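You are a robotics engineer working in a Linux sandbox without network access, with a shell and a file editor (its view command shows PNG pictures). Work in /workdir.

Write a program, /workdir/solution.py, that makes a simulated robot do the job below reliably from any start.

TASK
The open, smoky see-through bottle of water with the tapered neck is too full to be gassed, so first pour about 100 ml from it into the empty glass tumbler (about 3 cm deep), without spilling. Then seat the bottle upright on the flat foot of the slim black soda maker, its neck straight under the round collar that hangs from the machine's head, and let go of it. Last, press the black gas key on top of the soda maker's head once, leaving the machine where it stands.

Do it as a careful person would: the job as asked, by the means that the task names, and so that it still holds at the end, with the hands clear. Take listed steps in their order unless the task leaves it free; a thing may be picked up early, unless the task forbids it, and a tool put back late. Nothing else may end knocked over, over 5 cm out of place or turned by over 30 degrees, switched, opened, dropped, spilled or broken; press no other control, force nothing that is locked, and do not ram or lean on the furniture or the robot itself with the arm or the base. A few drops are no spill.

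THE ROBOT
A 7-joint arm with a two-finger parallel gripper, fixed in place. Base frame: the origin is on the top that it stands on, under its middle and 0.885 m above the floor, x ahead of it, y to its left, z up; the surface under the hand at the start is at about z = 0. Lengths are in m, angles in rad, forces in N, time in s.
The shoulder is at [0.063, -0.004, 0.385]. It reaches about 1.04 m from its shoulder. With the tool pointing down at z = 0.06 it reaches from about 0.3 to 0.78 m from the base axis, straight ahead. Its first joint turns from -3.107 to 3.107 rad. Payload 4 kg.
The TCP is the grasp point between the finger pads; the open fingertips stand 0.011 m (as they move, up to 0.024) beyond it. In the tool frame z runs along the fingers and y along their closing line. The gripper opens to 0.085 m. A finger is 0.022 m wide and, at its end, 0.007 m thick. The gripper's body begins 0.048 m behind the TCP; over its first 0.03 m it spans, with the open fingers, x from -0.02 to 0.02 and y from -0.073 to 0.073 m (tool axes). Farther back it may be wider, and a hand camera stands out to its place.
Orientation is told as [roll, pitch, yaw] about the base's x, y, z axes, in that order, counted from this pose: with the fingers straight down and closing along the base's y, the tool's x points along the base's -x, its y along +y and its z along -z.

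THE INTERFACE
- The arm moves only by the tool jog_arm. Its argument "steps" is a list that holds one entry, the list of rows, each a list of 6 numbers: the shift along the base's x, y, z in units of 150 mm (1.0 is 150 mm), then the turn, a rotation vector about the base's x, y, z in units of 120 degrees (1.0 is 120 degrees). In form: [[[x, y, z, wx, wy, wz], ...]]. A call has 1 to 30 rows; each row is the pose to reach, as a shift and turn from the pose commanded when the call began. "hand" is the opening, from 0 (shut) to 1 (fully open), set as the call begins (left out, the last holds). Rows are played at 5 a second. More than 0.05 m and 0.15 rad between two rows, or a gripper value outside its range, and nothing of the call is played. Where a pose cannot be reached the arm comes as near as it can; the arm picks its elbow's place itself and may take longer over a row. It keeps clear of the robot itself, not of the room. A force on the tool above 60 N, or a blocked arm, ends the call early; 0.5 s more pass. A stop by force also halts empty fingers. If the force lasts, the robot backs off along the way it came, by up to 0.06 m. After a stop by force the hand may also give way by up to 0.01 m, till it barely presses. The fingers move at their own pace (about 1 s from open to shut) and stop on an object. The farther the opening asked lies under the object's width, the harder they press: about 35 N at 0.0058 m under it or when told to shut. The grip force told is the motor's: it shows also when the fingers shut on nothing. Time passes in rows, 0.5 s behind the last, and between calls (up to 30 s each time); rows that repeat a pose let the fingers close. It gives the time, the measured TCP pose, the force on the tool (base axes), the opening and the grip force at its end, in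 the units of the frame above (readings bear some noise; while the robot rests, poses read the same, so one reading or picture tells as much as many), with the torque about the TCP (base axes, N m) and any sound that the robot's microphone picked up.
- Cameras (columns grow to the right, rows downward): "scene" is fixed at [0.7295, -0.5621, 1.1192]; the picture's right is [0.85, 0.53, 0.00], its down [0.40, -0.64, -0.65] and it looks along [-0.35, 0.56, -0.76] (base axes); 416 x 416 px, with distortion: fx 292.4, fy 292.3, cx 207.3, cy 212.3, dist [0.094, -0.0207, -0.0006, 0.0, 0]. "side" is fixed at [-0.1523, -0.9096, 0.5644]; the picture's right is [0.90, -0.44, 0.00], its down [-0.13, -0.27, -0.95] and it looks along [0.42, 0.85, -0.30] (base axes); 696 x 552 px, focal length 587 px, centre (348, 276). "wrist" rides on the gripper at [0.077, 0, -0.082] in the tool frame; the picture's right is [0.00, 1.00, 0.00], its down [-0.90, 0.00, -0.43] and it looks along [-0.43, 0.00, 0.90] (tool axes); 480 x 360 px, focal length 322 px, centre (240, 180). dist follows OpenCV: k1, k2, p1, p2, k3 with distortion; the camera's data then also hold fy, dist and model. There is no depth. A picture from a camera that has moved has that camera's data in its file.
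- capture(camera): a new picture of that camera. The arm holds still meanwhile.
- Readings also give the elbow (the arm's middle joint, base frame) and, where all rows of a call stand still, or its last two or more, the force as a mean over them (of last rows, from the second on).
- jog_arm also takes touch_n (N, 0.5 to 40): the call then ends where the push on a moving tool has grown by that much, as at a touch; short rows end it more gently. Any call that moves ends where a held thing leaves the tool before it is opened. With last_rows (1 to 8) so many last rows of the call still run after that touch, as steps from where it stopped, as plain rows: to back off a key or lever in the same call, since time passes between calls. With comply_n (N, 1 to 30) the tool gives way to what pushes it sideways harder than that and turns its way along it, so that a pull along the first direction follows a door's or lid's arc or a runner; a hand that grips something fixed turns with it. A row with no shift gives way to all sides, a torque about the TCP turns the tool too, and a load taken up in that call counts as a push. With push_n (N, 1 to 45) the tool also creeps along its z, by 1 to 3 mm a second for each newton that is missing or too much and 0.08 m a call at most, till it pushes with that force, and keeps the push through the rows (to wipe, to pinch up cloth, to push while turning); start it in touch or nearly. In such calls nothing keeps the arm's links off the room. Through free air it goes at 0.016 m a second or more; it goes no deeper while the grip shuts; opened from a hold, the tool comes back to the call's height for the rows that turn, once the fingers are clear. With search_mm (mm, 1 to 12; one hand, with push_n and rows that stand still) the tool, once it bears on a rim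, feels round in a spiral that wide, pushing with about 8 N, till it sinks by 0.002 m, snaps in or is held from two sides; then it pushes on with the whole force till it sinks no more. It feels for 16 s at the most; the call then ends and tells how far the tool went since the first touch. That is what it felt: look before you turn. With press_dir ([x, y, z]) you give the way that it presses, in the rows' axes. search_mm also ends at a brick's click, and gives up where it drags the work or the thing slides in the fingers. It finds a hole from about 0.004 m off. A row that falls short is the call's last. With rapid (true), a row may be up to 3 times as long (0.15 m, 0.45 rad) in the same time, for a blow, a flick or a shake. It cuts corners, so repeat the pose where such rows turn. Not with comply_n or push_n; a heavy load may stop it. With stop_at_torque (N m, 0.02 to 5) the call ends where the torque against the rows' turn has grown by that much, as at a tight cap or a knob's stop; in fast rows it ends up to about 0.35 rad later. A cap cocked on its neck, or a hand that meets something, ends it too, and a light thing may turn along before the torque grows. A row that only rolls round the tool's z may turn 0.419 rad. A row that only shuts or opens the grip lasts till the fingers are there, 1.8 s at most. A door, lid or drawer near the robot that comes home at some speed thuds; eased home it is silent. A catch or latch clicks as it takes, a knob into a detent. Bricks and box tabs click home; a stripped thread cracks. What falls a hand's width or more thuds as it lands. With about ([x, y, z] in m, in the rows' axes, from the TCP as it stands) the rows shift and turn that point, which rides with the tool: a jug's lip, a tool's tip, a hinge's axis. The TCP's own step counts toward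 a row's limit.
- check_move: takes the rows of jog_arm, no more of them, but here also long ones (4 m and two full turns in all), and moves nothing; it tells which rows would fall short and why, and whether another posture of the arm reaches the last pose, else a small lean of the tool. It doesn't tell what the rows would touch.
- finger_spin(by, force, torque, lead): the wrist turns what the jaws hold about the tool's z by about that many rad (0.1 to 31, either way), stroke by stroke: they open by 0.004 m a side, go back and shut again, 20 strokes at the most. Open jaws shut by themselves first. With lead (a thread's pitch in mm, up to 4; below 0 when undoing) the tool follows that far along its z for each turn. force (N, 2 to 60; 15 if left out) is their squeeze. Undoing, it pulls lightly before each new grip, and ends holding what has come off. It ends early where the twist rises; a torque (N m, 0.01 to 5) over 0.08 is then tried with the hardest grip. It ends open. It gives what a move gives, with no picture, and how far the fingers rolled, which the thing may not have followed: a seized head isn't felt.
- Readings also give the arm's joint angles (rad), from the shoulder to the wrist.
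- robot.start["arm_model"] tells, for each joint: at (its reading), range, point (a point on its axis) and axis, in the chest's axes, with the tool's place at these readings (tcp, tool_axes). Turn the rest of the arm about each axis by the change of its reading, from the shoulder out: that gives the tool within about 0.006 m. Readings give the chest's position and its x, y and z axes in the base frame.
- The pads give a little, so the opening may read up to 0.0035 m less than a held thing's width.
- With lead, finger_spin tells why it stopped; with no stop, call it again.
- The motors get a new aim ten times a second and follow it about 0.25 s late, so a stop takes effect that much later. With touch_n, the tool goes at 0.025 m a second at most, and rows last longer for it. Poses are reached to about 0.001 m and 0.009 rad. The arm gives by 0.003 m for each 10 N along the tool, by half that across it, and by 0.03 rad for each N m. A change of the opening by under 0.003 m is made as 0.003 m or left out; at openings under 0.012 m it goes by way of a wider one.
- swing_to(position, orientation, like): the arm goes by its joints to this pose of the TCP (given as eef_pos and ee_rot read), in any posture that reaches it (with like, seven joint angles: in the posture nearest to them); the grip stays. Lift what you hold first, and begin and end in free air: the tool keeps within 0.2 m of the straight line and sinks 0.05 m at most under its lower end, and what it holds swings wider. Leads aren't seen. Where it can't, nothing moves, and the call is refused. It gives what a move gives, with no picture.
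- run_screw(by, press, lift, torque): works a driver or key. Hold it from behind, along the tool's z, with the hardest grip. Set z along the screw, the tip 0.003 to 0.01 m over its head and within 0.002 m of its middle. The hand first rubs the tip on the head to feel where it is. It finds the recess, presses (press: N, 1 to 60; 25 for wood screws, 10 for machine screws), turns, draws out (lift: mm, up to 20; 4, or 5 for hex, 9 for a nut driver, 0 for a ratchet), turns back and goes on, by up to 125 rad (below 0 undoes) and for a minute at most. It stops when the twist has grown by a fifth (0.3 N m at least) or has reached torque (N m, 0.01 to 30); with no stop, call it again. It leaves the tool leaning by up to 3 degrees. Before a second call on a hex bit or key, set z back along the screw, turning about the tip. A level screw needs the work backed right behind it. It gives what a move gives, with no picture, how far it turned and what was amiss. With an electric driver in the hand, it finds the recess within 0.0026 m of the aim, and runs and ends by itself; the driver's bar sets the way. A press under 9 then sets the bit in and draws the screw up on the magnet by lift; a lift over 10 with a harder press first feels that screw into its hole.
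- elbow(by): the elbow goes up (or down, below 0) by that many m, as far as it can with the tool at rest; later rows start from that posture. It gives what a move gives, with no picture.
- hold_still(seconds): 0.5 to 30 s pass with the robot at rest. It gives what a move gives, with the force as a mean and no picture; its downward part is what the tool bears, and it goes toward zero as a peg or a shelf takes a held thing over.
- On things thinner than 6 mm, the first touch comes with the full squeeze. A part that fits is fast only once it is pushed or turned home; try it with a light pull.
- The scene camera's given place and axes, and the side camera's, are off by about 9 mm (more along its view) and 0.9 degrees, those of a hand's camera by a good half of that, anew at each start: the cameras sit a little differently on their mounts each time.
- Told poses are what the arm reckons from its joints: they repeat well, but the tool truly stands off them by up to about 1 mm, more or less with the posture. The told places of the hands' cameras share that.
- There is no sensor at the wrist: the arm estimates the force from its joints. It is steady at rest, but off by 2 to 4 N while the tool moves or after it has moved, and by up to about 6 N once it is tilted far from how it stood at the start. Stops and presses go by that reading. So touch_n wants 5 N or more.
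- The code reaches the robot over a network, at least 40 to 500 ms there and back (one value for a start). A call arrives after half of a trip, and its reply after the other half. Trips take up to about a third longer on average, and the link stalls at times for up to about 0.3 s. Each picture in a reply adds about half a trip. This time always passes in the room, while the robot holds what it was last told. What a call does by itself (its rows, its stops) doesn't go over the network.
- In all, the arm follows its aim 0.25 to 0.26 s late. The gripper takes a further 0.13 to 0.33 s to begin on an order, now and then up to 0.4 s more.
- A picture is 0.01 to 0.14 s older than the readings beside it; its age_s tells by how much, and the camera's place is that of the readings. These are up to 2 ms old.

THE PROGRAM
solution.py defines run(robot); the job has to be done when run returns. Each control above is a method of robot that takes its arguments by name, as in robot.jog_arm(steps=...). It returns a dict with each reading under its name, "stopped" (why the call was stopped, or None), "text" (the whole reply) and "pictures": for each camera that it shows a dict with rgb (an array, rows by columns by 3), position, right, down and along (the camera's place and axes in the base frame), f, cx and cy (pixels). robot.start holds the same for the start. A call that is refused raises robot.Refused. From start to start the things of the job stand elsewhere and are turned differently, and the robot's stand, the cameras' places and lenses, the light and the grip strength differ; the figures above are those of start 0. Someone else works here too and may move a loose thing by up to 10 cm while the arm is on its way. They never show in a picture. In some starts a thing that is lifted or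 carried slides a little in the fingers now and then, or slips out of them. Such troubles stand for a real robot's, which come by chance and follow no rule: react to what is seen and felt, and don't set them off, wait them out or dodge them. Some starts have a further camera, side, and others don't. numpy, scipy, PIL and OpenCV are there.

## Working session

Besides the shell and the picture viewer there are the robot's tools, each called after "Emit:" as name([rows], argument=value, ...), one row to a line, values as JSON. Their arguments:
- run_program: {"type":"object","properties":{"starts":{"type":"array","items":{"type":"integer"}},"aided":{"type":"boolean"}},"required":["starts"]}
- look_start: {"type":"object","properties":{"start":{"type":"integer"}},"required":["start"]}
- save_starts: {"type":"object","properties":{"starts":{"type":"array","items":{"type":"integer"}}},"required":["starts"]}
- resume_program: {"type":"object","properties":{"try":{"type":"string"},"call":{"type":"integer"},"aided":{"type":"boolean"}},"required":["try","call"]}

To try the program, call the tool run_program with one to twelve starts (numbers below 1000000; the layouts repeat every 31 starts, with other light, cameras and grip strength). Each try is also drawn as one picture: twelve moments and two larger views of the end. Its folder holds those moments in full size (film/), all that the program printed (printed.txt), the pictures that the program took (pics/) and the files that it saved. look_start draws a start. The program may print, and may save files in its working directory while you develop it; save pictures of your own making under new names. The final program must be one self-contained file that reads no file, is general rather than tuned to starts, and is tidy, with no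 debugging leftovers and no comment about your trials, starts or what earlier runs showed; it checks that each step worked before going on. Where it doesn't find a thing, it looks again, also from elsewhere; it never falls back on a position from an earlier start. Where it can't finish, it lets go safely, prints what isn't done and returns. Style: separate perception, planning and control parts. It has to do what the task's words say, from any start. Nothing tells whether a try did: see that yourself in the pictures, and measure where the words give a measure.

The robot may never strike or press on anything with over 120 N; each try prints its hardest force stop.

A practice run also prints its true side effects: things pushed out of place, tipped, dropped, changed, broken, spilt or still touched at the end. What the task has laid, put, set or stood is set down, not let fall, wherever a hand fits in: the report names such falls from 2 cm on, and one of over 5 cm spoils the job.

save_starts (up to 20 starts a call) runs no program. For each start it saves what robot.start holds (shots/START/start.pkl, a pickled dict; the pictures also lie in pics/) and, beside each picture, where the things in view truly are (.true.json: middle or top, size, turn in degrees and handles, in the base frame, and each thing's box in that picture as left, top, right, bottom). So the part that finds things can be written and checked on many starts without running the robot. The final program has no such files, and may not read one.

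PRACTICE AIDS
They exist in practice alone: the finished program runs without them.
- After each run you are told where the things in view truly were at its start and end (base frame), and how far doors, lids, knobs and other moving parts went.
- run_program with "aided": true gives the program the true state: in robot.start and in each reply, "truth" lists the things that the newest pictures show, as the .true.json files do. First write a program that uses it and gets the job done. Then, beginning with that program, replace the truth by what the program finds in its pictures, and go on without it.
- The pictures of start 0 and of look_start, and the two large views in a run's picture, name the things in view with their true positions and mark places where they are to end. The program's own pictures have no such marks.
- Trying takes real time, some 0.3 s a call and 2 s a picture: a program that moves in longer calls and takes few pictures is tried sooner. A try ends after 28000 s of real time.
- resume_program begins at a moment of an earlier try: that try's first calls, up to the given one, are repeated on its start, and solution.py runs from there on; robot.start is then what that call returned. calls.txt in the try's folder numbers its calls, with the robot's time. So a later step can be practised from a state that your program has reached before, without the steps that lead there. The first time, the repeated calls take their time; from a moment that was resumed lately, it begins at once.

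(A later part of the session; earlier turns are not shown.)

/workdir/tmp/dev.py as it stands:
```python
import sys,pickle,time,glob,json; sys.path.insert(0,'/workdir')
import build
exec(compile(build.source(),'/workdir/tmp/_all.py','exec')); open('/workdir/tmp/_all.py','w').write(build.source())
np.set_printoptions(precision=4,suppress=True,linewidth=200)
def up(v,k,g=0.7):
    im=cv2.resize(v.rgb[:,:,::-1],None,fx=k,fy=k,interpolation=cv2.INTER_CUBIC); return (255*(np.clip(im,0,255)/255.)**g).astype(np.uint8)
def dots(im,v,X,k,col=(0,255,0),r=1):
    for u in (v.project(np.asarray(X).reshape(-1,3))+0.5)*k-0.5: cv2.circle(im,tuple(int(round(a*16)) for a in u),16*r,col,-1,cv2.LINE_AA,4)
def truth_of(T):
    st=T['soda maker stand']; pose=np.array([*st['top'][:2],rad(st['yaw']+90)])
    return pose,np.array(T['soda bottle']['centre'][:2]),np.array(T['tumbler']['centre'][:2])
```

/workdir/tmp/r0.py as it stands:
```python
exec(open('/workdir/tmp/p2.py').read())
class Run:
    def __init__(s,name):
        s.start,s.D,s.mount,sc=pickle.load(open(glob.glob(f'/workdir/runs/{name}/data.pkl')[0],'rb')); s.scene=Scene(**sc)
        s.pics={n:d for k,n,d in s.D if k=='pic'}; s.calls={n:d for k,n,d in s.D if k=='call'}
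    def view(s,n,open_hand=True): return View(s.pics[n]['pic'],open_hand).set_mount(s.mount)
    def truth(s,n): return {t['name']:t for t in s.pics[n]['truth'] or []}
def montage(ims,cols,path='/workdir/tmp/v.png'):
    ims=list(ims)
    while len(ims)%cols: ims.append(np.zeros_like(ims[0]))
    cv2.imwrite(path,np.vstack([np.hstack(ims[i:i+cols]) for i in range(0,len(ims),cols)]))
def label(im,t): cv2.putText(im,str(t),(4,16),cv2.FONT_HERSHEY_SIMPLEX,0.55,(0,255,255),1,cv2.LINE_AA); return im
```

```bash
cd /workdir && cat src/a_head.py src/b_shapes.py src/c_see.py
```

```text
"""Pour about 100 ml from the soda bottle into the tumbler, seat the bottle in
the soda maker and press its gas key.

Parts: shapes (sizes of the things), perception (pictures to places and water
level), planning (places to collision-free motions) and control (the job).
Lengths are in m, angles in rad, volumes in ml.
"""
import contextlib
import copy
import itertools
import warnings
from dataclasses import astuple, dataclass, field, replace

import cv2
import numpy as np
from scipy import ndimage
from scipy.optimize import brentq, least_squares
from scipy.spatial.transform import Rotation, Slerp

rad = np.radians
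UP = np.array([0.0, 0.0, 1.0])
TOOL_DOWN = np.diag([-1.0, 1.0, -1.0])


class Trouble(Exception):
    """A step did not work out."""


def unit(v):
    return v / np.maximum(np.linalg.norm(v, axis=-1, keepdims=True), 1e-12)


def wrap(angle):
    return (angle + np.pi) % (2 * np.pi) - np.pi


def turn(rotvec):
    return Rotation.from_rotvec(rotvec).as_matrix()


def rotvec_of(matrix):
    return Rotation.from_matrix(matrix).as_rotvec()


def heading(azimuth):
    """Level unit vectors."""
    return np.stack([np.cos(azimuth), np.sin(azimuth), np.zeros_like(azimuth, float)], -1)


def on_table(xy, z=0.0):
    return np.array([xy[0], xy[1], z])


def placed(points, pose):
    """Points of a thing's own frame in the base frame; pose is (x, y, yaw)."""
    return np.asarray(points, float) @ turn(pose[2] * UP).T + on_table(pose)


def tool_axes(azimuth, pitch, roll=0.0):
    """Tool axes with the fingers toward azimuth, pitched down, the camera on top at roll 0."""
    azimuth, pitch, roll = np.broadcast_arrays(azimuth, pitch, roll)
    ahead, c, s = heading(azimuth), np.cos(pitch)[..., None], np.sin(pitch)[..., None]
    z, top = c * ahead - s * UP, s * ahead + c * UP
    x = np.cos(roll)[..., None] * top + np.sin(roll)[..., None] * np.cross(z, top)
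    return np.stack([x, np.cross(z, x), z], -1)


# ---------------------------------------------------------------------------
# Shapes
# ---------------------------------------------------------------------------

BOTTLE_HEIGHT, SHOULDER_HEIGHT = 0.222, 0.14
BODY_RADIUS, NECK_RADIUS, BOTTLE_WALL = 0.038, 0.0168, 0.002
BOTTLE_PROFILE = np.array([(0.0, BODY_RADIUS), (SHOULDER_HEIGHT, BODY_RADIUS), (0.19, NECK_RADIUS),
                           (BOTTLE_HEIGHT, NECK_RADIUS)])
TUMBLER_RADIUS, RIM_RADIUS, TUMBLER_HEIGHT = 0.04, 0.0386, 0.092
CANISTER_RADIUS, CANISTER_HEIGHT = 0.048, 0.22

# The soda maker's frame: origin on the table under the collar, x into the machine.
FOOT_TOP, COLLAR_BOTTOM = 0.016, 0.248
KEY_TOP = np.array([0.025, 0.0, 0.345])


def bottle_radius(z):
    return np.interp(z, *BOTTLE_PROFILE.T)


def bottle_slope(z):
    return (bottle_radius(z + 1e-4) - bottle_radius(z - 1e-4)) / 2e-4


def block(x, y, z, pose=(0.0, 0.0, 0.0)):
    """A box by its spans in a thing's frame, as (x, y, yaw, half x, half y, rounding, bottom, top)."""
    middle = placed([np.mean(x), np.mean(y), 0.0], pose)
    return (*middle[:2], pose[2], np.ptp(x) / 2, np.ptp(y) / 2, 0.0, *z)


def post(xy, radius, z):
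    """An upright cylinder, in the same form as a block."""
    return (xy[0], xy[1], 0.0, 0.0, 0.0, radius, *z)


def soda_maker_solids(pose):
    return [block((-0.06, 0.15), (-0.049, 0.049), (0.0, FOOT_TOP), pose),
            block((0.055, 0.15), (-0.058, 0.05), (0.0, 0.335), pose),
            block((0.095, 0.135), (-0.04, 0.04), (0.335, 0.38), pose),
            block((-0.03, 0.1), (-0.03, 0.03), (0.29, 0.335), pose),
            post(pose, 0.028, (COLLAR_BOTTOM, 0.29))]


def appliance_solids(pose):
    """The ice maker with its lid's tab, the coffee machine, and the socket block with its leads.

    They make up one drinks station, whose frame is that of the soda maker's bay.
    """
    return [block((-0.12, 0.14), (0.072, 0.472), (0.0, 0.42), pose),
            block((-0.025, 0.045), (0.05, 0.072), (0.4, 0.415), pose),
            block((-0.355, -0.09), (0.47, 0.665), (0.0, 0.36), pose),
            block((-0.388, -0.336), (0.22, 0.425), (0.0, 0.122), pose),
            block((-0.336, -0.1), (0.34, 0.47), (0.0, 0.11), pose)]


def unfit_ground(pose):
    """Where the bottle must not come to stand: beyond the table's edges and on the station's cable."""
    spans = [((-3.0, 3.0), (-3.0, -0.2)), ((-3.0, 3.0), (0.55, 3.0)), ((-3.0, -1.13), (-3.0, 3.0)),
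             ((0.33, 3.0), (-3.0, 3.0)), ((-0.45, -0.38), (0.32, 0.44)), ((-0.48, -0.44), (0.44, 0.55))]
    return [block(x, y, (-1.0, 0.05), pose) for x, y in spans]


def bottle_solids(xy):
    return [post(xy, bottle_radius(z), (0.0, top))
            for z, top in ((0.0, 0.155), (0.155, 0.172), (0.172, 0.19), (0.19, BOTTLE_HEIGHT))]


@dataclass
class Scene:
    """Where the things stand: the station and the soda maker by (x, y, yaw), the others by (x, y)."""
    station: np.ndarray = None
    maker: np.ndarray = None
    canister: np.ndarray = None
    bottle: np.ndarray = None
    tumbler: np.ndarray = None

    def solids(self, *names):
        shapes = {"maker": soda_maker_solids, "bottle": bottle_solids,
                  "canister": lambda xy: [post(xy, CANISTER_RADIUS, (0.0, CANISTER_HEIGHT))],
                  "tumbler": lambda xy: [post(xy, TUMBLER_RADIUS, (0.0, TUMBLER_HEIGHT))]}
        return [solid for name in names if getattr(self, name) is not None
                for solid in shapes[name](getattr(self, name))]

    def ground(self, xy):
        """The height at which a thing stands at this place."""
        return FOOT_TOP if distance_to(self.solids("maker")[:1], on_table(xy, FOOT_TOP / 2)) < 0 else 0.0

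    def solids_but(self, *names):
        others = [name for name in ("maker", "canister", "bottle", "tumbler") if name not in names]
        return self.solids(*others) + appliance_solids(self.station)


STAND_SOLIDS = [block((-0.087, 0.132), (-0.128, 0.222), (0.0, 0.1)),
                post((-0.048, 0.17), 0.03, (0.0, 0.8)),
                block((-0.145, -0.015), (0.13, 0.21), (0.785, 0.865))]
BASE_COLUMN = [post((0.06, 0.0), 0.05, (0.0, 0.31)), post((0.06, 0.0), 0.08, (0.31, 0.44))]
UNSEEN_SOLIDS = [block((0.2, 2.0), (-2.0, 2.0), (0.0, 0.43), (0.06, 0.0, k * np.pi / 2)) for k in range(4)]

# Balls that cover the arm, as (share of the link's length, radius).
UPPER_ARM = [(0.3, 0.06), (0.45, 0.05), (0.6, 0.055), (0.75, 0.065), (0.88, 0.072), (1.0, 0.075)]
FOREARM = [(0.18, 0.068), (0.36, 0.056), (0.54, 0.048), (0.7, 0.052), (0.85, 0.058), (1.0, 0.06)]
FULL_OPENING = 0.085
SHUT_TIP = np.array([-0.009, 0.0, 0.023])
CAMERA_PLACE, CAMERA_DIP = np.array([0.077, 0.0, -0.082]), rad(25.5)


def hand_balls(opening):
    """Balls (x, y, z, radius) in the tool frame that cover the hand at this opening."""
    inward = (FULL_OPENING - opening) / 2
    forward = np.sqrt(0.0666 ** 2 - (0.055 - inward) ** 2) - 0.0375
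    balls = [(0, 0, -0.26, 0.052), (0, 0, -0.22, 0.044), (0, 0, -0.185, 0.042), (0, 0, -0.15, 0.042),
             (0, 0, -0.115, 0.04), (0, 0.018, -0.07, 0.024), (0, -0.018, -0.07, 0.024),
             (0.055, 0.03, -0.155, 0.026), (0.055, -0.03, -0.155, 0.026),
             (0.052, 0, -0.115, 0.014), (0.082, 0, -0.094, 0.022),
             (-0.047, 0, -0.12, 0.022), (-0.047, 0, -0.097, 0.022)]
    for side in (-1, 1):
        balls += [(0, side * 0.056, -0.082, 0.016), (0, side * (0.06 - inward / 2), -0.06, 0.014)]
        for x in (-0.008, 0.008):
            balls += [(x, side * (0.0675 - inward), -0.04 + forward, 0.007),
                      (x * 0.7, side * (0.048 - inward), -0.018 + forward, 0.008),
                      (x * 0.7, side * (0.046 - inward), 0.004 + forward, 0.008)]
    return np.array(balls, float)


# ---------------------------------------------------------------------------
# Perception
# ---------------------------------------------------------------------------

def sample(image, uv):
    """The image's values at pixel places of any shape."""
    flat = np.clip(np.nan_to_num(uv.reshape(-1, 2)), -9, 9999).astype(np.float32)
    padded = np.vstack([flat, np.zeros((-len(flat) % 1000 or 1000, 2), np.float32)]).reshape(-1, 1000, 2)
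    values = cv2.remap(image, padded, None, cv2.INTER_LINEAR, borderMode=cv2.BORDER_REPLICATE)
    return values.ravel()[:len(flat)].reshape(uv.shape[:-1])


def blur(image, sigma):
    return cv2.GaussianBlur(np.asarray(image, np.float32), (0, 0), sigma)


class View:
    """A picture with its camera; `mount` corrects the camera's told place and axes."""

    def __init__(self, picture, open_hand=True):
        self.rgb = blur(picture["rgb"], 0.6)
        self.grey = self.rgb.mean(2) + 8.0
        self.told_eye = np.array(picture["position"], float)
        self.told_axes = turn(rotvec_of(np.column_stack([picture[k] for k in ("right", "down", "along")])))
        self.focal = np.array([picture["f"], picture.get("fy", picture["f"])])
        self.centre = np.array([picture["cx"], picture["cy"]]) - 0.5
        self.dist = picture.get("dist", np.zeros(5))
        self.clear = np.zeros(self.grey.shape, np.float32)
        self.clear[3:-3, 3:-3] = 1
        if open_hand:
            height, width = self.grey.shape
            self.clear[int(0.6 * height):, :int(0.32 * width)] = 0
            self.clear[int(0.6 * height):, int(0.68 * width):] = 0
        self.logs = {}
        self.set_mount(np.zeros(6))

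    def set_mount(self, mount):
        self.eye = self.told_eye + self.told_axes @ mount[:3]
        self.axes = self.told_axes @ turn(mount[3:])
        return self

    def relative_to(self, origin, axes):
        """The same view in another frame."""
        other = copy.copy(self)
        other.eye, other.axes = (self.eye - origin) @ axes, axes.T @ self.axes
        return other

    def log_colours(self, sigma):
        if sigma not in self.logs:
            self.logs[sigma] = cv2.split(np.log(blur(self.rgb, sigma) + 8.0))
        return self.logs[sigma]

    def project(self, points):
        local = (points - self.eye) @ self.axes
        xy = np.clip(local[..., :2] / np.maximum(local[..., 2:], 1e-4), -1.6, 1.6)
        if np.any(self.dist):
            square = (xy ** 2).sum(-1, keepdims=True)
            xy = xy * (1 + square * (self.dist[0] + square * self.dist[1]))
        return xy * self.focal + self.centre

    def on_plane(self, uv, z=0.0):
        """Where pixels of a camera without distortion lie on a level plane."""
        rays = np.c_[(uv - self.centre) / self.focal, np.ones(len(uv))] @ self.axes.T
        return self.eye + rays * (z - self.eye[2]) / rays[:, 2:]

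    def shows(self, points, solids=()):
        """Which points lie in the picture, behind neither the fingers nor one of the solids."""
        shown = (sample(self.clear, self.project(points)) > 0.99) & ((points - self.eye) @ self.axes[:, 2] > 0.02)
        if len(solids) and shown.any():
            share = np.linspace(0.02, 0.98, 50)[:, None, None]
            shown[shown] = (distance_to(solids, self.eye + share * (points[shown] - self.eye)) > 0.003).all(0)
        return shown


def table_grid(step, z=0.0):
    """Points of a level plane over all that the arm can reach, rows along y."""
    x, y = np.meshgrid(np.arange(-0.7, 1.25, step), np.arange(-1.15, 1.15, step))
    return np.dstack([x, y, np.full(x.shape, z)])


def match_edges(view, points, normals, reach, line=False, image=None):
    """Looks across an outline for steps from dark to light, or for a thin dark line.

    Gives the pixel found for each point, the outline's normal there and the contrast.
    """
    uv = view.project(points)
    across = unit(view.project(points + 1e-4 * normals) - uv)
    along = across[:, ::-1] * [1, -1]
    steps = np.arange(-reach - 2, reach + 2.1, 0.5)
    spots = uv[:, None] + steps[:, None] * across[:, None]
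    image = view.grey if image is None else image
    profile = sum(sample(image, spots + side * along[:, None]) for side in (-1, 0, 1)) / 3
    if line:
        response = np.minimum(profile[:, :-8], profile[:, 8:]) - profile[:, 4:-4]
        response = ndimage.gaussian_filter1d(response, 1.0, axis=1)
    else:
        response = profile[:, 6:-2] - profile[:, 2:-6]
    steps, rows = steps[4:-4], np.arange(len(uv))
    best = np.clip((response * np.exp(-0.5 * (steps / reach) ** 2)).argmax(1), 1, len(steps) - 2)
    before, peak, after = (response[rows, best + k] for k in (-1, 0, 1))
    shift = steps[best] + 0.5 * np.clip(0.5 * (before - after) / np.minimum(before - 2 * peak + after, -1e-6), -1, 1)
    contrast = np.where(peak >= 0.9 * np.maximum(before, after), peak / profile[rows, best + 4], 0.0)
    return uv + shift[:, None] * across, across, contrast


# Outlines. Each takes poses (n, 2 or 3) and the camera's place, and gives points
# (n, m, 3), their outward normals and which of them are on the outline from there.

def sight_normals(points, tangents, outward, eye):
    normals = unit(np.cross(tangents, points - eye))
    return normals * np.sign((normals * outward).sum(-1, keepdims=True))


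def circle_outline(poses, eye, radius, z, degrees):
    """Part of a level circle; 0 degrees is the side toward the camera."""
    toward = np.arctan2(eye[1] - poses[:, 1:2], eye[0] - poses[:, :1])
    outward = heading(toward + rad(degrees))
    points = np.c_[poses[:, :2], np.broadcast_to(z, len(poses))][:, None] + np.reshape(radius, (-1, 1, 1)) * outward
    return points, sight_normals(points, np.cross(UP, outward), outward, eye), np.ones(outward.shape[:2], bool)


def side_outline(poses, eye, z, radius, slope):
    """The two flanks of an upright round thing."""
    z, radius, slope = (np.tile(v, 2) for v in np.broadcast_arrays(z, radius, slope))
    dx, dy = eye[0] - poses[:, :1], eye[1] - poses[:, 1:2]
    cosine = (radius + slope * (eye[2] - z)) / np.hypot(dx, dy)
    outward = heading(np.arctan2(dy, dx) + np.repeat([1, -1], len(z) // 2) * np.arccos(np.clip(cosine, -1, 1)))
    points = np.c_[poses[:, :2], np.zeros(len(poses))][:, None] + radius[:, None] * outward + z[:, None] * UP
    return points, unit(outward - slope[:, None] * UP), np.abs(cosine) < 0.9


def box_outline(poses, eye, x, y, z, rounding, sides, count=10):
    """The level edges of a rounded box that bound it in the picture, on the named sides."""
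    points, tangents, outward = [], [], []
    share = np.linspace(0.08, 0.92, count)
    local_eye = (eye - on_table(poses[0])) @ turn(poses[0, 2] * UP)
    for side in sides:
        axis, sign = {"front": (0, -1), "back": (0, 1), "right": (1, -1), "left": (1, 1)}[side]
        face, span = (x, y)[axis][(sign + 1) // 2], (y, x)[axis]
        edge = np.empty((count, 3))
        edge[:, axis], edge[:, 1 - axis] = face - sign * rounding, span[0] + share * np.ptp(span)
        edge[:, 2] = z[0] + rounding if sign * (local_eye[axis] - face) > 0 else z[1] - rounding
        points.append(edge)
        tangents.append(np.tile(np.eye(3)[1 - axis], (count, 1)))
        outward.append(np.tile(sign * np.eye(3)[axis], (count, 1)))
    spin = turn(poses[:, 2:] * UP).transpose(0, 2, 1)
    points = np.vstack(points) @ spin + np.c_[poses[:, :2], np.zeros(len(poses))][:, None]
    normals = sight_normals(points, np.vstack(tangents) @ spin, np.vstack(outward) @ spin, eye)
    return points + rounding * normals, normals, np.ones(points.shape[:2], bool)


def joined(*outlines):
    return tuple(np.concatenate(parts, 1) for parts in zip(*outlines))


def bottle_outline(poses, eye):
    """Low down, the water's edge shows more than the faint wall around it."""
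    z = np.r_[np.linspace(0.01, 0.13, 10), np.linspace(0.144, 0.184, 5), np.linspace(0.196, 0.217, 4)]
    radius = bottle_radius(z) - np.interp(z, [0.0, 0.13, 0.2], [BOTTLE_WALL, 0.0007, 0.0003])
    return joined(side_outline(poses, eye, z, radius, bottle_slope(z)),
                  circle_outline(poses, eye, BODY_RADIUS - BOTTLE_WALL, BOTTLE_WALL, np.linspace(-60, 60, 7)),
                  circle_outline(poses, eye, NECK_RADIUS, BOTTLE_HEIGHT, np.linspace(125, 235, 5)))


def tumbler_outline(poses, eye):
    """The rim, a thin dark line; from low down and far off only its two ends show."""
    degrees = np.arange(0, 360, 6)
    points, normals, _ = circle_outline(poses, eye, RIM_RADIUS, TUMBLER_HEIGHT - 0.001, degrees)
    plain = (unit(eye - points)[..., 2] > 0.55) | (np.linalg.norm(eye - points, axis=-1) < 0.17)
    return points, normals, plain | (np.abs(np.sin(rad(degrees))) > 0.6)


def canister_outline(poses, eye):
    return joined(side_outline(poses, eye, np.linspace(0.01, 0.19, 10), CANISTER_RADIUS - 0.0005, 0.0),
                  circle_outline(poses, eye, CANISTER_RADIUS, 0.0, np.linspace(-60, 60, 9)),
                  circle_outline(poses, eye, CANISTER_RADIUS + 0.0005, CANISTER_HEIGHT, np.linspace(120, 240, 9)))


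def soda_maker_outline(poses, eye):
    return joined(box_outline(poses, eye, (-0.0583, 0.04), (-0.049, 0.049), (0.0, FOOT_TOP), 0.005,
                              ("front", "left", "right"), 14),
                  box_outline(poses, eye, (-0.025, 0.07), (-0.0286, 0.0286), (0.29, 0.335), 0.008, ("left", "right")))


def outline_scores(views, outline, poses, width, solids=()):
    """How much darker than its surroundings the thing would be at each of the poses, from 0 to 1."""
    total, count = np.zeros(len(poses)), np.zeros(len(poses))
    for view in views:
        light = np.log(blur(view.grey, 1.0))
        for part in np.array_split(np.arange(len(poses)), len(poses) // 4000 + 1):
            points, normals, used = outline(poses[part], view.eye)
            used &= view.shows(points, solids)
            step = (sample(light, view.project(points + width * normals))
                    - sample(light, view.project(points - width * normals)))
            total[part] += (np.clip(step / 0.5, -1, 1) * used).sum(1)
            count[part] += used.sum(1)
    return total / (count + 0.4 * points.shape[1])


def fit_outline(views, outline, pose, solids=(), line=False, reaches=(10, 5, 3, 2)):
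    """Refines a pose on the edges in the views. Also gives the share of the outline that was found."""
    start, spread = np.array(pose, float), np.array([0.02, 0.02, 0.1])[:len(pose)]
    pose = start

    def misses(guess):
        gaps = [((view.project(outline(guess[None], view.eye)[0][0, used]) - found) * across).sum(1)
                for view, used, found, across in matches]
        return np.concatenate(gaps + [0.3 * (guess - start) / spread])

    for reach in reaches:
        matches, expected = [], 0
        for view in views:
            points, normals, used = (part[0] for part in outline(pose[None], view.eye))
            used = np.flatnonzero(used & view.shows(points, solids))
            if len(used):
                found, across, contrast = match_edges(view, points[used], normals[used], reach, line)
                good = contrast > 0.05
                matches.append((view, used[good], found[good], across[good]))
                expected += len(used)
        fit = least_squares(misses, pose, loss="cauchy", f_scale=max(0.5, reach / 5), x_scale=spread)
        pose = fit.x
    return pose, (np.abs(fit.fun[:-len(pose)]) < 1.2).sum() / max(expected, 15)


# The hand camera's mount.

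FINGER_EDGES = [((-0.006, 0.0427, 0.0105), (0.004, 0.0427, 0.0105), (0, -1, 0)),
                ((-0.011, 0.0427, -0.018), (-0.011, 0.0427, 0.002), (0, -1, 0)),
                ((0.0095, 0.0435, 0.0075), (0.0095, 0.0475, 0.0075), (1, 0, 1))]


def finger_view(pictures):
    """The mean of the pictures, in which only the open fingers stay sharp, as a view in the tool's frame."""
    axes = turn([0.0, -CAMERA_DIP, 0.0]) @ turn([0.0, 0.0, np.pi / 2])
    view = View(dict(pictures[0], rgb=np.mean([picture["rgb"] for picture in pictures], 0),
                     position=CAMERA_PLACE, right=axes[:, 0], down=axes[:, 1], along=axes[:, 2]))
    view.grey = np.maximum(view.rgb[..., 0] - view.rgb[..., 2], 0) + 20
    points, normals = [], []
    for mirror in ([1, 1, 1], [1, -1, 1]):
        for a, b, outward in np.array(FINGER_EDGES) * mirror:
            points.append(np.linspace(a, b, 6))
            normals.append(sight_normals(points[-1], b - a, outward, view.eye))
    return view, np.vstack(points), np.vstack(normals)


def table_picture(view, grid):
    """The table's grain as seen from straight above, and where the view shows it."""
    uv = view.project(grid)
    wooden = (view.rgb[..., 0] - view.rgb[..., 2] > 0.4 * view.grey) & (view.grey > 60)
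    shown = view.shows(grid) & (sample(np.float32(wooden), uv) > 0.5) & (np.linalg.norm(grid - view.eye, axis=2) < 1)
    light = sample(np.log(view.grey), uv)
    grain = np.clip(128 + 600 * (blur(light, 0.8) - blur(light, 6)), 0, 255)
    return np.uint8(grain), cv2.erode(np.uint8(shown), np.ones((15, 15)))


def table_tracks(views, gate, levels, step=0.002):
    """Pixels that show the same spot of the table in two views."""
    grid = table_grid(step)
    pictures, tracks = [table_picture(view, grid) for view in views], []
    flow = dict(winSize=(21, 21), maxLevel=levels)
    for (one, (a, shown_a)), (other, (b, shown_b)) in itertools.combinations(zip(views, pictures), 2):
        both = shown_a & shown_b
        spots = cv2.goodFeaturesToTrack(a, 40, 0.08, 10, mask=both, blockSize=9) if both.sum() > 500 else None
        if spots is None:
            continue
        there, found, _ = cv2.calcOpticalFlowPyrLK(a, b, spots, None, **flow)
        back, found_back, _ = cv2.calcOpticalFlowPyrLK(b, a, there, None, **flow)
        good = ((found & found_back > 0) & (np.linalg.norm(back - spots, axis=2) < 0.3)
                & (np.linalg.norm(there - spots, axis=2) < gate))[:, 0]
        if good.sum() > 3:
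            places = [grid[0, 0] + step * np.c_[uv[good, 0], np.zeros(good.sum())] for uv in (spots, there)]
            tracks.append((one, one.project(places[0]), other, other.project(places[1])))
    return tracks


def calibrate_mount(pictures, mount=None):
    """How the hand's camera truly sits, from the table's grain and the open fingers' edges."""
    views = [View(picture) for picture in pictures]
    fingers, points, normals = finger_view(pictures)
    spread = np.repeat([0.005, 0.008], 3)

    def misses(guess):
        for view in views + [fingers]:
            view.set_mount(guess)
        gaps = [(one.on_plane(a) - other.on_plane(b))[:, :2].ravel() / 0.0008 for one, a, other, b in tracks]
        edges = ((fingers.project(points) - found) * across).sum(1) * (contrast > 0.15) / (0.25 * reach)
        return np.concatenate(gaps + [edges, guess / spread])

    stages = [(14, 2, 40), (4, 1, 10), (2, 0, 3)] if mount is None else [(3, 0, 5), (2, 0, 3)]
    mount = np.zeros(6) if mount is None else mount
    for gate, levels, reach in stages:
        for view in views + [fingers]:
            view.set_mount(mount)
        tracks = table_tracks(views, gate, levels)
        found, across, contrast = match_edges(fingers, points, normals, reach)
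        for loss in ("soft_l1", "cauchy"):
            mount = least_squares(misses, mount, loss=loss, x_scale=spread).x
    return mount
```

```bash
cd /workdir && cat src/g_job.py; cat tmp/p2.py | head -40
```

```text
# ---------------------------------------------------------------------------
# Control: handling the bottle
# ---------------------------------------------------------------------------

OVER_BOTTLE = 0.25  # the TCP's height at which the hand clears the bottle's neck
MOST_SHIFT = 0.008  # of the bottle, for a plan to hold


class Setback(Trouble):
    """The bottle has to be set down and taken anew."""


class Handler:
    """Takes, carries and sets down the bottle."""

    def __init__(self, robot):
        self.rng = np.random.default_rng(0)
        self.driver = Driver(robot)
        self.arm = self.driver.arm
        self.looker = Looker(self.driver, self.rng)
        self.facing = False  # whether the open hand stands before the bottle and has seen it
        self.meant_grip = self.grip = None
        self.stops = []  # the places that the bottle was taken from
        self.left_from = None  # the posture in which the hand last backed off from the bottle

    @property
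    def scene(self):
        return self.looker.scene

    @property
    def place(self):
        return self.grip.place(self.driver.tcp, self.driver.axes)

    @property
    def azimuth(self):
        return np.arctan2(self.driver.axes[1, 2], self.driver.axes[0, 2])

    @property
    def tilted(self):
        return np.arccos(np.clip(self.grip.frame(self.driver.tcp, self.driver.axes)[1][2, 2], -1, 1))

    @property
    def holding(self):
        return self.grip is not None and self.driver.opening > 2 * BODY_RADIUS - 0.012

    def standing_place(self, azimuth):
        return np.r_[self.scene.bottle, self.scene.ground(self.scene.bottle), azimuth]

    def rise(self, height=OVER_BOTTLE):
        """Lifts the empty hand straight up toward that height, as far as the way is free."""
        driver, self.facing = self.driver, False
        top = way_up(Space(self.arm, self.scene.solids_but(), driver.opening), driver.q, height)
        if top is not None:
            lift = np.ptp(self.arm.forward(np.array([driver.q, top]))[0][:, 2])
            if driver.glide(driver.tcp + lift * UP, driver.axes):
                raise Trouble("the empty hand met something")

    def look_ahead(self):
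        """Checks the bottle's and the tumbler's places from here, and tells whether they hold. If not, seeks them."""
        looker, view = self.looker, self.looker.view()
        seen = looker.locate_bottle(view)
        looker.check_tumbler(view, self.standing_place(0.0)[:3], np.eye(3))
        if seen and not looker.tumbler_doubted:
            return True
        self.rise()
        if not seen:
            looker.find_bottle()
        if looker.tumbler_doubted:
            looker.find_tumbler()
        return False

    def come_before(self, posture):
        """Swings the open hand over that posture before the bottle, looks, comes down to it and looks again."""
        driver, bottle = self.driver, self.scene.bottle
        self.rise()
        space = Space(self.arm, self.scene.solids_but())
        top = way_up(space, posture, OVER_BOTTLE)
        route = joint_route(space, driver.q, posture if top is None else top, self.rng)
        if route is None:
            return
        driver.swing(route)
        if top is not None:
            if not self.look_ahead() or np.linalg.norm(self.scene.bottle - bottle) > MOST_SHIFT:
                return
            if driver.glide(*self.arm.forward(posture)[:2]):
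                raise Trouble("the empty hand met something")
        self.facing = self.look_ahead()

    def plan(self, goals):
        """The best carry to one of the goals, if possible from where the hand is; None if there is none."""
        def carry_from(azimuth):
            starts = grasp_starts(self.arm, self.scene, goals.grip, self.driver.q, self.rng, azimuth)
            return plan_carry(goals.grip.space(self.arm, self.scene), starts, goals, self.rng)

        best, here = carry_from(None), carry_from(self.azimuth) if self.facing else None
        if here is not None and (best is None or here.cost < best.cost + 2.0):
            return replace(here, before=None)
        return best

    def face_bottle(self, carry):
        """Brings the hand before the bottle. Tells whether the carry still fits what is seen from there."""
        if carry.before is not None:
            self.come_before(carry.before)
        shift = self.scene.bottle - carry.places[0, :2]
        carry.places[:, :2] += np.linspace(1, 0, len(carry.places))[:, None] * shift
        return self.facing and np.linalg.norm(shift) < MOST_SHIFT

    def line_up(self, make_goals, longest=np.inf):
        """Moves the bottle till an easy carry leads to one of the goals. Gives that carry, with the hand ready."""
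        staged = 0
        for attempt in range(14):
            goals = make_goals(self.arm, self.scene, self.rng)
            least = (goals.risks + goals.costs).min()
            if not np.isfinite(least):
                continue
            carry = self.plan(goals)
            last = carry is not None and (staged > 1 or carry.span < longest and carry.cost < least + 12)
            if not last:
                carry = self.plan(staging_goals(self.arm, self.scene, goals, self.rng)) or carry
            if carry is None and self.stops and attempt % 3 == 2:
                carry = self.plan(retreat_goals(self.arm, self.scene, self.stops, self.rng))
            if carry is None or not self.face_bottle(carry):
                continue
            if last:
                return carry
            with contextlib.suppress(Setback):
                self.carry(carry)
                staged += 1
            self.set_down()
            self.facing = self.look_ahead()
        raise Trouble("there is no free way for the bottle")

    def move(self, position, axes, **options):
        """Moves the held bottle through the tool's poses."""
        stop = self.driver.glide(position, axes, **options)
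        if not self.holding:
            raise Setback("the bottle left the fingers")
        if stop:
            raise Setback(f"the bottle's motion was stopped ({stop})")

    def check_grip(self, most):
        """Follows up how the bottle lies in the fingers; it may slide down by `most`. Tells whether it has shifted."""
        shift = self.looker.held_shift(self.grip)
        if shift is None:
            raise Setback("the bottle is not seen in the fingers")
        shift = np.where(np.abs(shift) > [0.0025, np.inf, 0.0025, rad(3), np.inf], shift, 0.0)
        self.grip = self.grip.shifted(shift)
        if (np.abs(np.subtract(astuple(self.grip), astuple(self.meant_grip))) > [most, rad(7), 0.006]).any():
            raise Setback("the bottle slid in the fingers")
        if self.looker.tumbler_doubted:
            raise Setback("the tumbler is not in its place")
        return shift.any()

    def move_checked(self, places, most, **options):
        """Carries the bottle through the places, and makes up at the last one for its shift in the fingers."""
        for _ in range(4):
            self.move(*self.grip.poses(places), **options)
            if not self.check_grip(most):
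                return
            places, options = places[-1:], dict(options, speed=0.05)
        raise Setback("the bottle keeps sliding")

    def grasp(self, grip, azimuth):
        """Takes the bottle from before it, after a last look from close by."""
        driver, place = self.driver, self.standing_place(azimuth)
        self.facing, self.meant_grip = False, grip
        if (driver.glide(*grip.approach(place, [APPROACH - 0.01, 0.065]))
                or not self.looker.locate_bottle(self.looker.view())
                or np.linalg.norm(self.scene.bottle - place[:2]) > MOST_SHIFT
                or driver.glide(*grip.approach(self.standing_place(azimuth), [0.05, 0.0]), speed=0.05)):
            raise Setback("the bottle is not where it was")
        driver.set_opening(0.0)
        self.grip = grip
        self.stops.append(place)
        if abs(driver.opening - 2 * BODY_RADIUS) > 0.007:
            raise Setback("the fingers did not close on the bottle")

    def carry(self, carry, most=0.018):
        """Takes the bottle and carries it, with a look at the grip after each stretch."""
        self.grasp(carry.grip, carry.places[0, 3])
        for places in (carry.places[:1], *stretches(carry.places)):
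            self.move_checked(places, most, speed=0.065, spin=0.3)

    def lower(self):
        """Lowers the held bottle, upright, till it touches."""
        driver, place = self.driver, self.place
        ground = self.scene.ground(place)
        if self.tilted > rad(20):
            driver.glide(*self.grip.poses(at_height(place, ground + 0.03)[None]), speed=0.04, spin=0.3)
        if self.place[2] > ground + 0.007 and driver.glide(*self.grip.poses(at_height(place, ground + 0.005)[None]),
                                                           speed=0.025, touch_n=8.0):
            return
        if self.holding and self.place[2] > ground + 0.002:
            driver.glide(driver.tcp - 0.02 * UP, driver.axes, speed=0.012, touch_n=6.0)

    def set_down(self):
        """Stands the bottle down if it is in hand, lets go and backs off."""
        driver = self.driver
        if self.holding:
            self.lower()
        if self.grip is not None:
            self.scene.bottle = self.place[:2]
            driver.set_opening(RELEASE_OPENING if self.scene.ground(self.scene.bottle) else FULL_OPENING)
            self.grip = None
        space = Space(self.arm, self.scene.solids_but("bottle"))
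        if driver.glide(*way_out(space, driver.q, self.meant_grip, self.standing_place(self.azimuth)), speed=0.07):
            raise Trouble("the hand was stopped as it left the bottle")
        self.left_from = driver.q
        self.open_hand()

    def open_hand(self):
        if self.driver.opening < FULL_OPENING - 0.002:
            self.driver.set_opening(FULL_OPENING)

    def stand_clear(self):
        """Lets go safely and lifts the hand, as far as that works."""
        with contextlib.suppress(Trouble):
            if self.grip is not None:
                self.set_down()
            if self.scene.station is not None:
                self.rise()


# ---------------------------------------------------------------------------
# Control: the job
# ---------------------------------------------------------------------------

POUR_ML, POUR_SHORT_ML, LAST_PORTION_ML = 100.0, 14.0, 35.0
POUR_HEAD = rad(1.9)  # the tilt that keeps the water running over the lip
MOST_MORE_HEAD = rad(0.4)  # from one portion to the next, unless the bottle slid
CHECK_TILT = rad(56)
SEAT_SHORT = 0.0015  # the held bottle hangs with its base so far ahead
SEAT_TOLERANCE = 0.0055


class Job(Handler):
    """The task's steps; each one raises Trouble if it did not work."""

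    def __init__(self, robot):
        super().__init__(robot)
        self.rest = None  # the water that is to stay in the bottle

    def attempt(self, step, tries):
        """Does a step. If it fails and tries are left, looks at the loose things anew and repeats it."""
        for _ in range(tries - 1):
            with contextlib.suppress(Trouble):
                return step()
            self.stand_clear()
            self.open_hand()
            self.looker.find_bottle()
            self.looker.find_tumbler()
        return step()

    def find(self):
        self.looker.find_all()

    def tilt(self, place, end, **options):
        tilts = np.linspace(self.tilted, end, int(abs(end - self.tilted) / rad(3)) + 2)[1:]
        position, axes = pour_poses(self.grip, place[None], self.scene.tumbler, tilts)
        self.move(position[0], axes[0], **options)

    def pour_out(self, place, tilt):
        """Tilts the bottle over the tumbler, lets it run and stands it upright again."""
        dry = min(CHECK_TILT, tilt - rad(15))
        try:
            self.tilt(place, dry)
            self.check_grip(0.028)
            self.tilt(place, tilt - rad(9), spin=0.3)
            self.looker.forget_water()
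            self.tilt(place, tilt - rad(0.7), spin=0.06)
            self.tilt(place, tilt, spin=0.03)
            self.driver.wait(5.0)
        finally:
            if self.tilted > dry + rad(2):
                self.tilt(place, dry)
                with contextlib.suppress(Setback):
                    self.check_grip(np.inf)
            self.tilt(place, 0.0)

    def pour_portions(self, place):
        """Pours till the rest stays in the bottle. What each portion takes out corrects the tilt for the next."""
        looker, head = self.looker, POUR_HEAD
        level, before = looker.level, looker.held_level(self.grip)
        for aim in self.rest + np.array([LAST_PORTION_ML, 0.0, 0.0, 0.0]):
            grip, tilt = self.grip, tilt_keeping(aim) + head
            self.pour_out(place, tilt)
            self.move_checked(place[None], 0.028)
            after = looker.held_level(self.grip)
            looker.level = None if None in (before, after) else level + after - before
            volume = aim if looker.level is None else water_volume(looker.level)
            if volume < self.rest + 0.6 * POUR_SHORT_ML:
                return
            most = head + (MOST_MORE_HEAD if self.grip == grip else 0.0)
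            head = min(tilt - tilt_keeping(volume), most)

    def pour(self):
        """Pours, and measures what is left in the bottle once it stands again."""
        for attempt in itertools.count():
            if self.rest is not None and water_volume(self.looker.level) < self.rest + POUR_SHORT_ML:
                return
            if attempt == 12:
                raise Trouble("too little water came out")
            carry = self.line_up(pour_goals, longest=0.1)
            if self.rest is None:
                self.rest = water_volume(self.looker.level) - POUR_ML
            with contextlib.suppress(Setback):
                self.carry(carry, 0.008 if attempt < 3 else 0.02)
                self.pour_portions(carry.places[-1])
            self.set_down()
            self.facing = self.look_ahead()

    def slide_in(self, azimuth, runs):
        """Brings the bottle over the foot by stages; backs out with it if that fails before it is well on."""
        maker = self.scene.maker
        try:
            for place in seat_places(maker, azimuth, runs):
                self.move_checked(place[None], 0.028, speed=0.025, touch_n=12.0)
        except Setback:
            run = (on_table(maker) - self.place[:3]) @ heading(maker[2])
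            if self.holding and run > 0.02:
                self.move(*self.grip.poses(seat_places(maker, azimuth, np.linspace(run, SEAT_RUN, 5))), speed=0.04)
            raise

    def seat(self):
        scene, looker = self.scene, self.looker
        self.rise()
        looker.find_maker()
        for attempt in itertools.count():
            if np.linalg.norm(scene.bottle - scene.maker[:2]) < SEAT_TOLERANCE:
                return
            if attempt == 10:
                raise Trouble("the bottle did not come to stand under the collar")
            if scene.ground(scene.bottle) and not self.facing:
                self.come_before(self.left_from)
                continue
            with contextlib.suppress(Setback):
                if scene.ground(scene.bottle):
                    self.driver.set_opening(RELEASE_OPENING)
                    self.grasp(SEATING_GRIP, self.azimuth)
                    self.slide_in(self.azimuth, [SEAT_SHORT])
                else:
                    carry = self.line_up(seat_goals)
                    self.carry(carry)
                    self.slide_in(carry.places[-1, 3], [SEAT_RUN, 0.08, 0.05, 0.025, SEAT_SHORT])
            self.set_down()
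            self.facing = self.look_ahead()
            if scene.ground(scene.bottle) and not (self.facing and looker.maker_in_place(looker.view())):
                self.rise()
                looker.find_maker()

    def press_down(self):
        """Presses with the shut fingertips where the key should be, till it clicks. Tells whether it did."""
        driver = self.driver
        self.rise(KEY_TOP[2] + 0.08)
        driver.set_opening(0.0)
        position, axes, cost = key_poses(self.scene.maker, [0.05, 0.01, -0.015, -0.024])
        route, k = route_to_any(Space(self.arm, self.scene.solids_but(), 0.0), driver.q, position[:, 0], axes[:, 0],
                                self.rng, cost, margin=0.02)
        driver.swing(route)
        driver.glide(position[k, 1], axes[k, 1], speed=0.05)
        clicks = driver.clicks
        for deeper, force in ((2, 26.0), (3, 12.0)):
            if driver.clicks == clicks:
                driver.glide(position[k, deeper], axes[k, deeper], speed=0.012, touch_n=force)
        driver.glide(position[k, 0], axes[k, 0], speed=0.06)
        self.rise(KEY_TOP[2] + 0.18)
        return driver.clicks > clicks

    def press_key(self):
        if self.press_down():
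            return
        before = self.scene.maker
        self.open_hand()
        self.looker.find_maker()
        if np.linalg.norm(self.scene.maker[:2] - before[:2]) < 0.005 or not self.press_down():
            raise Trouble("the key was not heard to click")


def run(robot):
    job = Job(robot)
    steps = [("finding the things", job.find, 1), ("pouring the water", job.pour, 2),
             ("seating the bottle", job.seat, 2), ("pressing the gas key", job.press_key, 1)]
    for done, (_, step, tries) in enumerate(steps):
        try:
            job.attempt(step, tries)
        except Exception as trouble:
            job.stand_clear()
            print(f"Not done: {', '.join(name for name, _, _ in steps[done:])} ({trouble}).")
            return
exec(open('/workdir/tmp/dev.py').read())
def scene_of(s):
    T={}
    for f in glob.glob(f'/workdir/shots/{s}/pics/*.true.json')+glob.glob(f'/workdir/shots/{s}/*.true.json'):
        d=json.load(open(f))
        for t in (d if isinstance(d,list) else d.get('things',[])): T[t['name']]=t
    pose,bo,tu=truth_of(T)
    return Scene(pose,pose,placed([0.005,-0.111,0],pose)[:2],bo,tu)
def load(s):
    start=pickle.load(open(f'/workdir/shots/{s}/start.pkl','rb')); return start,Arm(start),scene_of(s)
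```

```bash
cd /workdir && python tmp/B.py '022_start5[45]'; head -90 runs/022_start53/log.txt | cut -c1-220; ls runs
```

```text
== 022_start54  end  355.6 
     36.3  #16 bottle NOT located s0.58 [0.602, -0.158, 0.111]
     38.2  #18 bottle err 55.0 fs
     55.4  #24 bottle NOT located s0.34 [0.602, -0.158, 0.111]
     58.2  #26 bottle err 40.6 fs
    139.2  #71 shift [ -1.4 -15.7] 0.4deg 0.67 
    139.2 ! check_grip Setback the bottle slid in the fingers
    213.4  #103 shift [6.8 3.6] -2.9deg 0.47 ERR [8.5 0.1 7.7] 1deg
    213.4 ! check_grip Setback the bottle slid in the fingers
    220.1  #106 shift [-6.3 -6.7] -6.6deg 0.51 
    268.1  #130 shift [ -0.9 -14.8] 0.9deg 0.93 
   levels [0.1889, 0.1172, 0.0958] poured [198, 285] in hand [[79, 87]] grasps 4 swings 31 bottle err max 55.0 held min 0.47 seat off 1.4 maker err 1.4
== 022_start55  end  462.5 
     26.9  survey again
     70.1  #32 bottle NOT located s1.00 [0.279, -0.389, 0.111]
    100.0  #48 bottle NOT located s0.64 [0.279, -0.389, 0.111]
    100.0 ! grasp Setback the bottle is not where it was
    107.8  #52 bottle NOT located s0.64 [0.279, -0.389, 0.111]
    107.8 ! grasp Setback the bottle is not where it was
    180.6  #90 bottle NOT located s0.69 [0.142, -0.301, 0.111]
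    180.6 ! grasp Setback the bottle is not where it was
   levels [0.1172, 0.0913] poured [105] in hand [[86, 108]] grasps 9 swings 43 bottle err max 2.5 held min 0.59 seat off 1.0 maker err 1.8
   0.0  > attempt  find 1 
   0.0    > find  
   0.0      > find_all  
   0.0        > survey  
   4.5          . #1 swing  tcp [0.3094, 0.2798, 0.5347] F [1.4, 1.1, 0.8] op 0.0853  gf 0 
   9.0          . #2 swing  tcp [0.2034, 0.3076, 0.5597] F [-1.6, 0.7, 1.2] op 0.0853  gf 0 
   9.0          . #3 picture wrist  soda bottle [0.275, 0.532, 0.111]  tumbler [0.282, -0.011, 0.046] 
  13.0          . #4 swing  tcp [0.2731, 0.4574, 0.5601] F [-1.2, 0.3, 1.2] op 0.0853  gf 0 
  13.0          . #5 picture wrist  soda bottle [0.275, 0.532, 0.111]  tumbler [0.282, -0.011, 0.046] 
  15.9          . #6 swing  tcp [0.4319, 0.2907, 0.5607] F [-1.4, 0.4, 0.4] op 0.0853  gf 0 
  15.9          . #7 picture wrist  soda bottle [0.275, 0.532, 0.111]  tumbler [0.282, -0.011, 0.046] 
  19.2          . #8 swing  tcp [0.3877, 0.0875, 0.5604] F [0.2, 0.6, 0.4] op 0.0853  gf 0 
  19.2          . #9 picture wrist  soda bottle [0.275, 0.532, 0.111]  tumbler [0.282, -0.011, 0.046] 
  23.2          . #10 swing  tcp [0.5568, 0.0878, 0.5597] F [-0.7, -1.7, 4.0] op 0.0853  gf 0 
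  23.2          . #11 picture wrist  soda bottle [0.275, 0.532, 0.111]  tumbler [0.282, -0.011, 0.046] 
  27.3          . #12 swing  tcp [0.3199, -0.2181, 0.5597] F [-0.7, -1.5, 0.1] op 0.0853  gf 0 
  27.3          . #13 picture wrist  soda bottle [0.275, 0.532, 0.111]  tumbler [0.282, -0.011, 0.046] 
  27.3          > calibrate  
  27.3            < calibrate_mount None  = [0.0046, -0.0082, -0.012, -0.0022, 0.0013, 0.0066] cpu 3.3
  27.3          < fit_outline station_outline reaches=(4, 3, 2) = ([0.1588, 0.6676, 1.5856], 0.8976) cpu 0.1
  27.3        < find_station   = [0.1588, 0.6676, 1.5856] cpu 0.9
  27.3        > find_bottle  
  27.3          > _search  bottle bottle_candidates close_view locate_bottle 
  27.3            < bottle_candidates   = ([0.272, 0.536], [0.17, 0.848], [0.092, 0.89]) cpu 0.2
  27.3            > look_at  bottle bottle_outline [0.272, 0.536] 0.1100 <(24,)> (42, 52) (0.3300, 0.3800) 
  35.0              . #14 swing  tcp [0.5478, -0.2442, 0.619] F [-0.7, -1.9, 2.6] op 0.0853  gf 0 
  37.8              . #15 swing  tcp [0.7356, -0.0243, 0.5827] F [-1.7, -3.6, 2.3] op 0.0853  gf 0 
  40.6              . #16 swing  tcp [0.666, 0.2714, 0.4057] F [-0.7, -0.7, 4.8] op 0.0853  gf 0 
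  43.4              . #17 swing  tcp [0.3694, 0.3676, 0.3041] F [-0.3, 2.9, -1.1] op 0.0853  gf 0 
  43.4              . #18 picture wrist  soda bottle [0.275, 0.532, 0.111]  tumbler [0.282, -0.011, 0.046] 
  43.4            < look_at  =  cpu 0.2
  43.4                < fit_outline bottle_outline [0.286, 0.536]  = ([0.29, 0.5313], 0.4400) cpu 0.1
  43.4              < search_near bottle_outline [0.272, 0.536] 0.0210  = ([0.29, 0.5313], 0.4400) cpu 0.1
  43.4                < water_level   = 0.0935 cpu 0.0
  43.4                < find_standing  [0.2678, 0.5455] 0.0935  = [0.268, 0.545] cpu 0.4
  43.4              < find_standing  [0.272, 0.536] None  = [0.268, 0.545] cpu 0.6
  43.4              < water_level   = 0.0940 cpu 0.0
  43.4            < locate_bottle    = True cpu 0.7
  43.4        > find_tumbler  
  43.4          > _search  tumbler tumbler_candidates close_view locate_tumbler 
  43.4            < tumbler_candidates   = ([0.278, -0.01], [0.084, 0.888], [0.148, 0.886]) cpu 1.3
  43.4            > look_at  tumbler tumbler_outline [0.278, -0.01] 0.0800 <(24,)> (55, 68) (0.3000, 0.3600) 
  48.7              . #19 swing  tcp [0.433, 0.0953, 0.2468] F [-0.6, 0.1, -0.5] op 0.0853  gf 0 
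  51.6              . #20 swing  tcp [0.3147, -0.1437, 0.2188] F [-1.0, 0.8, 0.1] op 0.0853  gf 0 
  51.6              . #21 picture wrist  soda bottle [0.275, 0.532, 0.111]  tumbler [0.282, -0.011, 0.046] 
  51.6            < look_at  =  cpu 0.2
  51.6              < fit_outline tumbler_outline [0.278, -0.01] line=True = ([0.2826, -0.0145], 1.0000) cpu 0.0
  51.6            < locate_tumbler    = True cpu 0.0
  51.6  > attempt  pour 2 
  51.6    > pour  
  51.6      > line_up  pour_goals longest=0.1000
  51.6        < plan  Goals(325, 6.7)  = Carry([0.268, 0.545, 0.015, 2.3562]->[0.2577, 0.1029, 0.015, 3.351] cost 15.5) cpu 1.7
  51.6        < plan  Goals(500, 8.1)  = Carry([0.268, 0.545, 0.015, 2.3562]->[0.2338, 0.0951, 0.015, 3.5586] cost 13.7) cpu 0.6
  51.6        > face_bottle  Carry([0.268, 0.545, 0.015, 2.3562]->[0.2338, 0.0951, 0.015, 3.5586] cost 13.7) 
  51.6          > come_before  [0.167, 1.2378, -0.7002, 1.4397, -0.3844, 0.8982, 2.1057] 
  51.6            > rise  
  56.1              . #22 rows 3  tcp [0.3144, -0.1438, 0.2504] F [-1.2, 1.6, 0.0] op 0.0853  gf 0 
  57.8            . #23 swing  tcp [0.4065, -0.1263, 0.2713] F [-2.2, 1.7, 1.5] op 0.0853  gf 0 
  59.9            . #24 swing  tcp [0.5012, -0.0908, 0.295] F [-2.5, 0.9, 0.3] op 0.0853  gf 0 
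  64.2            . #25 swing  tcp [0.8528, 0.0539, 0.3997] F [-3.1, -3.2, 3.2] op 0.0853  gf 0 
  67.6            . #26 swing  tcp [0.8285, 0.133, 0.3254] F [-1.8, -2.5, 0.7] op 0.0853  gf 0 
  70.3            . #27 swing  tcp [0.6472, 0.3187, 0.2767] F [0.4, -0.1, 1.0] op 0.0853  gf 0 
  72.2            . #28 swing  tcp [0.4749, 0.4285, 0.3046] F [-1.2, 0.3, -0.1] op 0.0853  gf 0 
  73.6            . #29 swing  tcp [0.3475, 0.4653, 0.2502] F [0.9, 3.5, -1.1] op 0.0853  gf 0 
  73.6            > look_ahead  
  73.6              . #30 picture wrist  soda bottle [0.275, 0.532, 0.111]  tumbler [0.282, -0.011, 0.046] 
  73.6                  < fit_outline bottle_outline [0.282, 0.524]  = ([0.2775, 0.5283], 0.5400) cpu 0.0
  73.6                < search_near bottle_outline [0.268, 0.545] 0.0210  = ([0.2775, 0.5283], 0.5400) cpu 0.1
  73.6                < find_standing  [0.268, 0.545] 0.0940  = None cpu 0.3
  73.6              < locate_bottle    = False cpu 0.4
  73.6              > rise  
  73.6              > find_bottle  
  73.6                > _search  bottle bottle_candidates close_view locate_bottle 
  73.6                  > look_at  bottle bottle_outline [0.268, 0.545] 0.1100 <(24,)> (42, 52) (0.3300, 0.3800) 
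  75.7                    . #31 swing  tcp [0.3847, 0.4283, 0.2649] F [-0.5, 2.4, -3.6] op 0.0853  gf 0 
  75.7                    . #32 picture wrist  soda bottle [0.275, 0.532, 0.111]  tumbler [0.282, -0.011, 0.046] 
  75.7                  < look_at  =  cpu 0.2
  75.7                      < fit_outline bottle_outline [0.268, 0.524]  = ([0.2728, 0.5289], 0.4800) cpu 0.0
  75.7                    < search_near bottle_outline [0.268, 0.545] 0.0210  = ([0.2728, 0.5289], 0.4800) cpu 0.1
  75.7                    < find_standing  [0.268, 0.545] 0.0940  = [0.2628, 0.5433] cpu 0.4
  75.7                    < water_level   = 0.0939 cpu 0.0
  75.7                  < locate_bottle    = True cpu 0.4
  75.7            < look_ahead  = False cpu 1.1
  75.7        < face_bottle  = False cpu 1.4
  75.7        < plan  Goals(325, 6.1)  = Carry([0.2628, 0.5433, 0.015, 2.2689]->[0.2952, 0.1048, 0.015, 3.0369] cost 15.6) cpu 1.9
  75.7        < plan  Goals(500, 7.3)  = Carry([0.2628, 0.5433, 0.015, 2.3562]->[0.2455, 0.0996, 0.015, 3.5015] cost 12.5) cpu 0.8
  75.7        > face_bottle  Carry([0.2628, 0.5433, 0.015, 2.3562]->[0.2455, 0.0996, 0.015, 3.5015] cost 12.5) 
  75.7          > come_before  [0.1476, 1.2473, -0.7372, 1.4613, -0.3441, 0.8726, 2.0793] 
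  75.7            > rise  
  81.1            . #33 swing  tcp [0.3423, 0.4637, 0.2503] F [0.8, -0.2, -3.0] op 0.0853  gf 0 
002_start0
003_start0
004_start9
005_start0
005_start11
005_start14
005_start2
005_start3
005_start5
005_start6
005_start8
006_start0
007_start0
007_start1
007_start2
007_start3
007_start5
007_start6
008_start0
009_start0
009_start16
009_start7
009_start9
010_start0
010_start16
011_start1
011_start2
011_start3
011_start5
011_start8
011_start9
012_start10
012_start11
012_start12
012_start4
012_start6
012_start7
013_start13
013_start14
013_start15
013_start17
013_start18
013_start19
014_start31
014_start34
014_start39
014_start40
014_start42
014_start44
015_start31
015_start32
015_start33
015_start35
015_start36
015_start37
016_start31
016_start33
016_start35
016_start36
016_start38
016_start41
016_start43
016_start45
017_start46
017_start47
017_start48
017_start49
017_start50
018_start47
018_start50
018_start62
018_start69
019_start63
019_start64
019_start65
019_start67
019_start70
019_start71
019_start72
019_start73
019_start75
019_start76
020_start20
020_start21
020_start22
020_start23
020_start24
020_start25
022_start101
022_start103
022_start52
022_start53
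022_start54
022_start55
```

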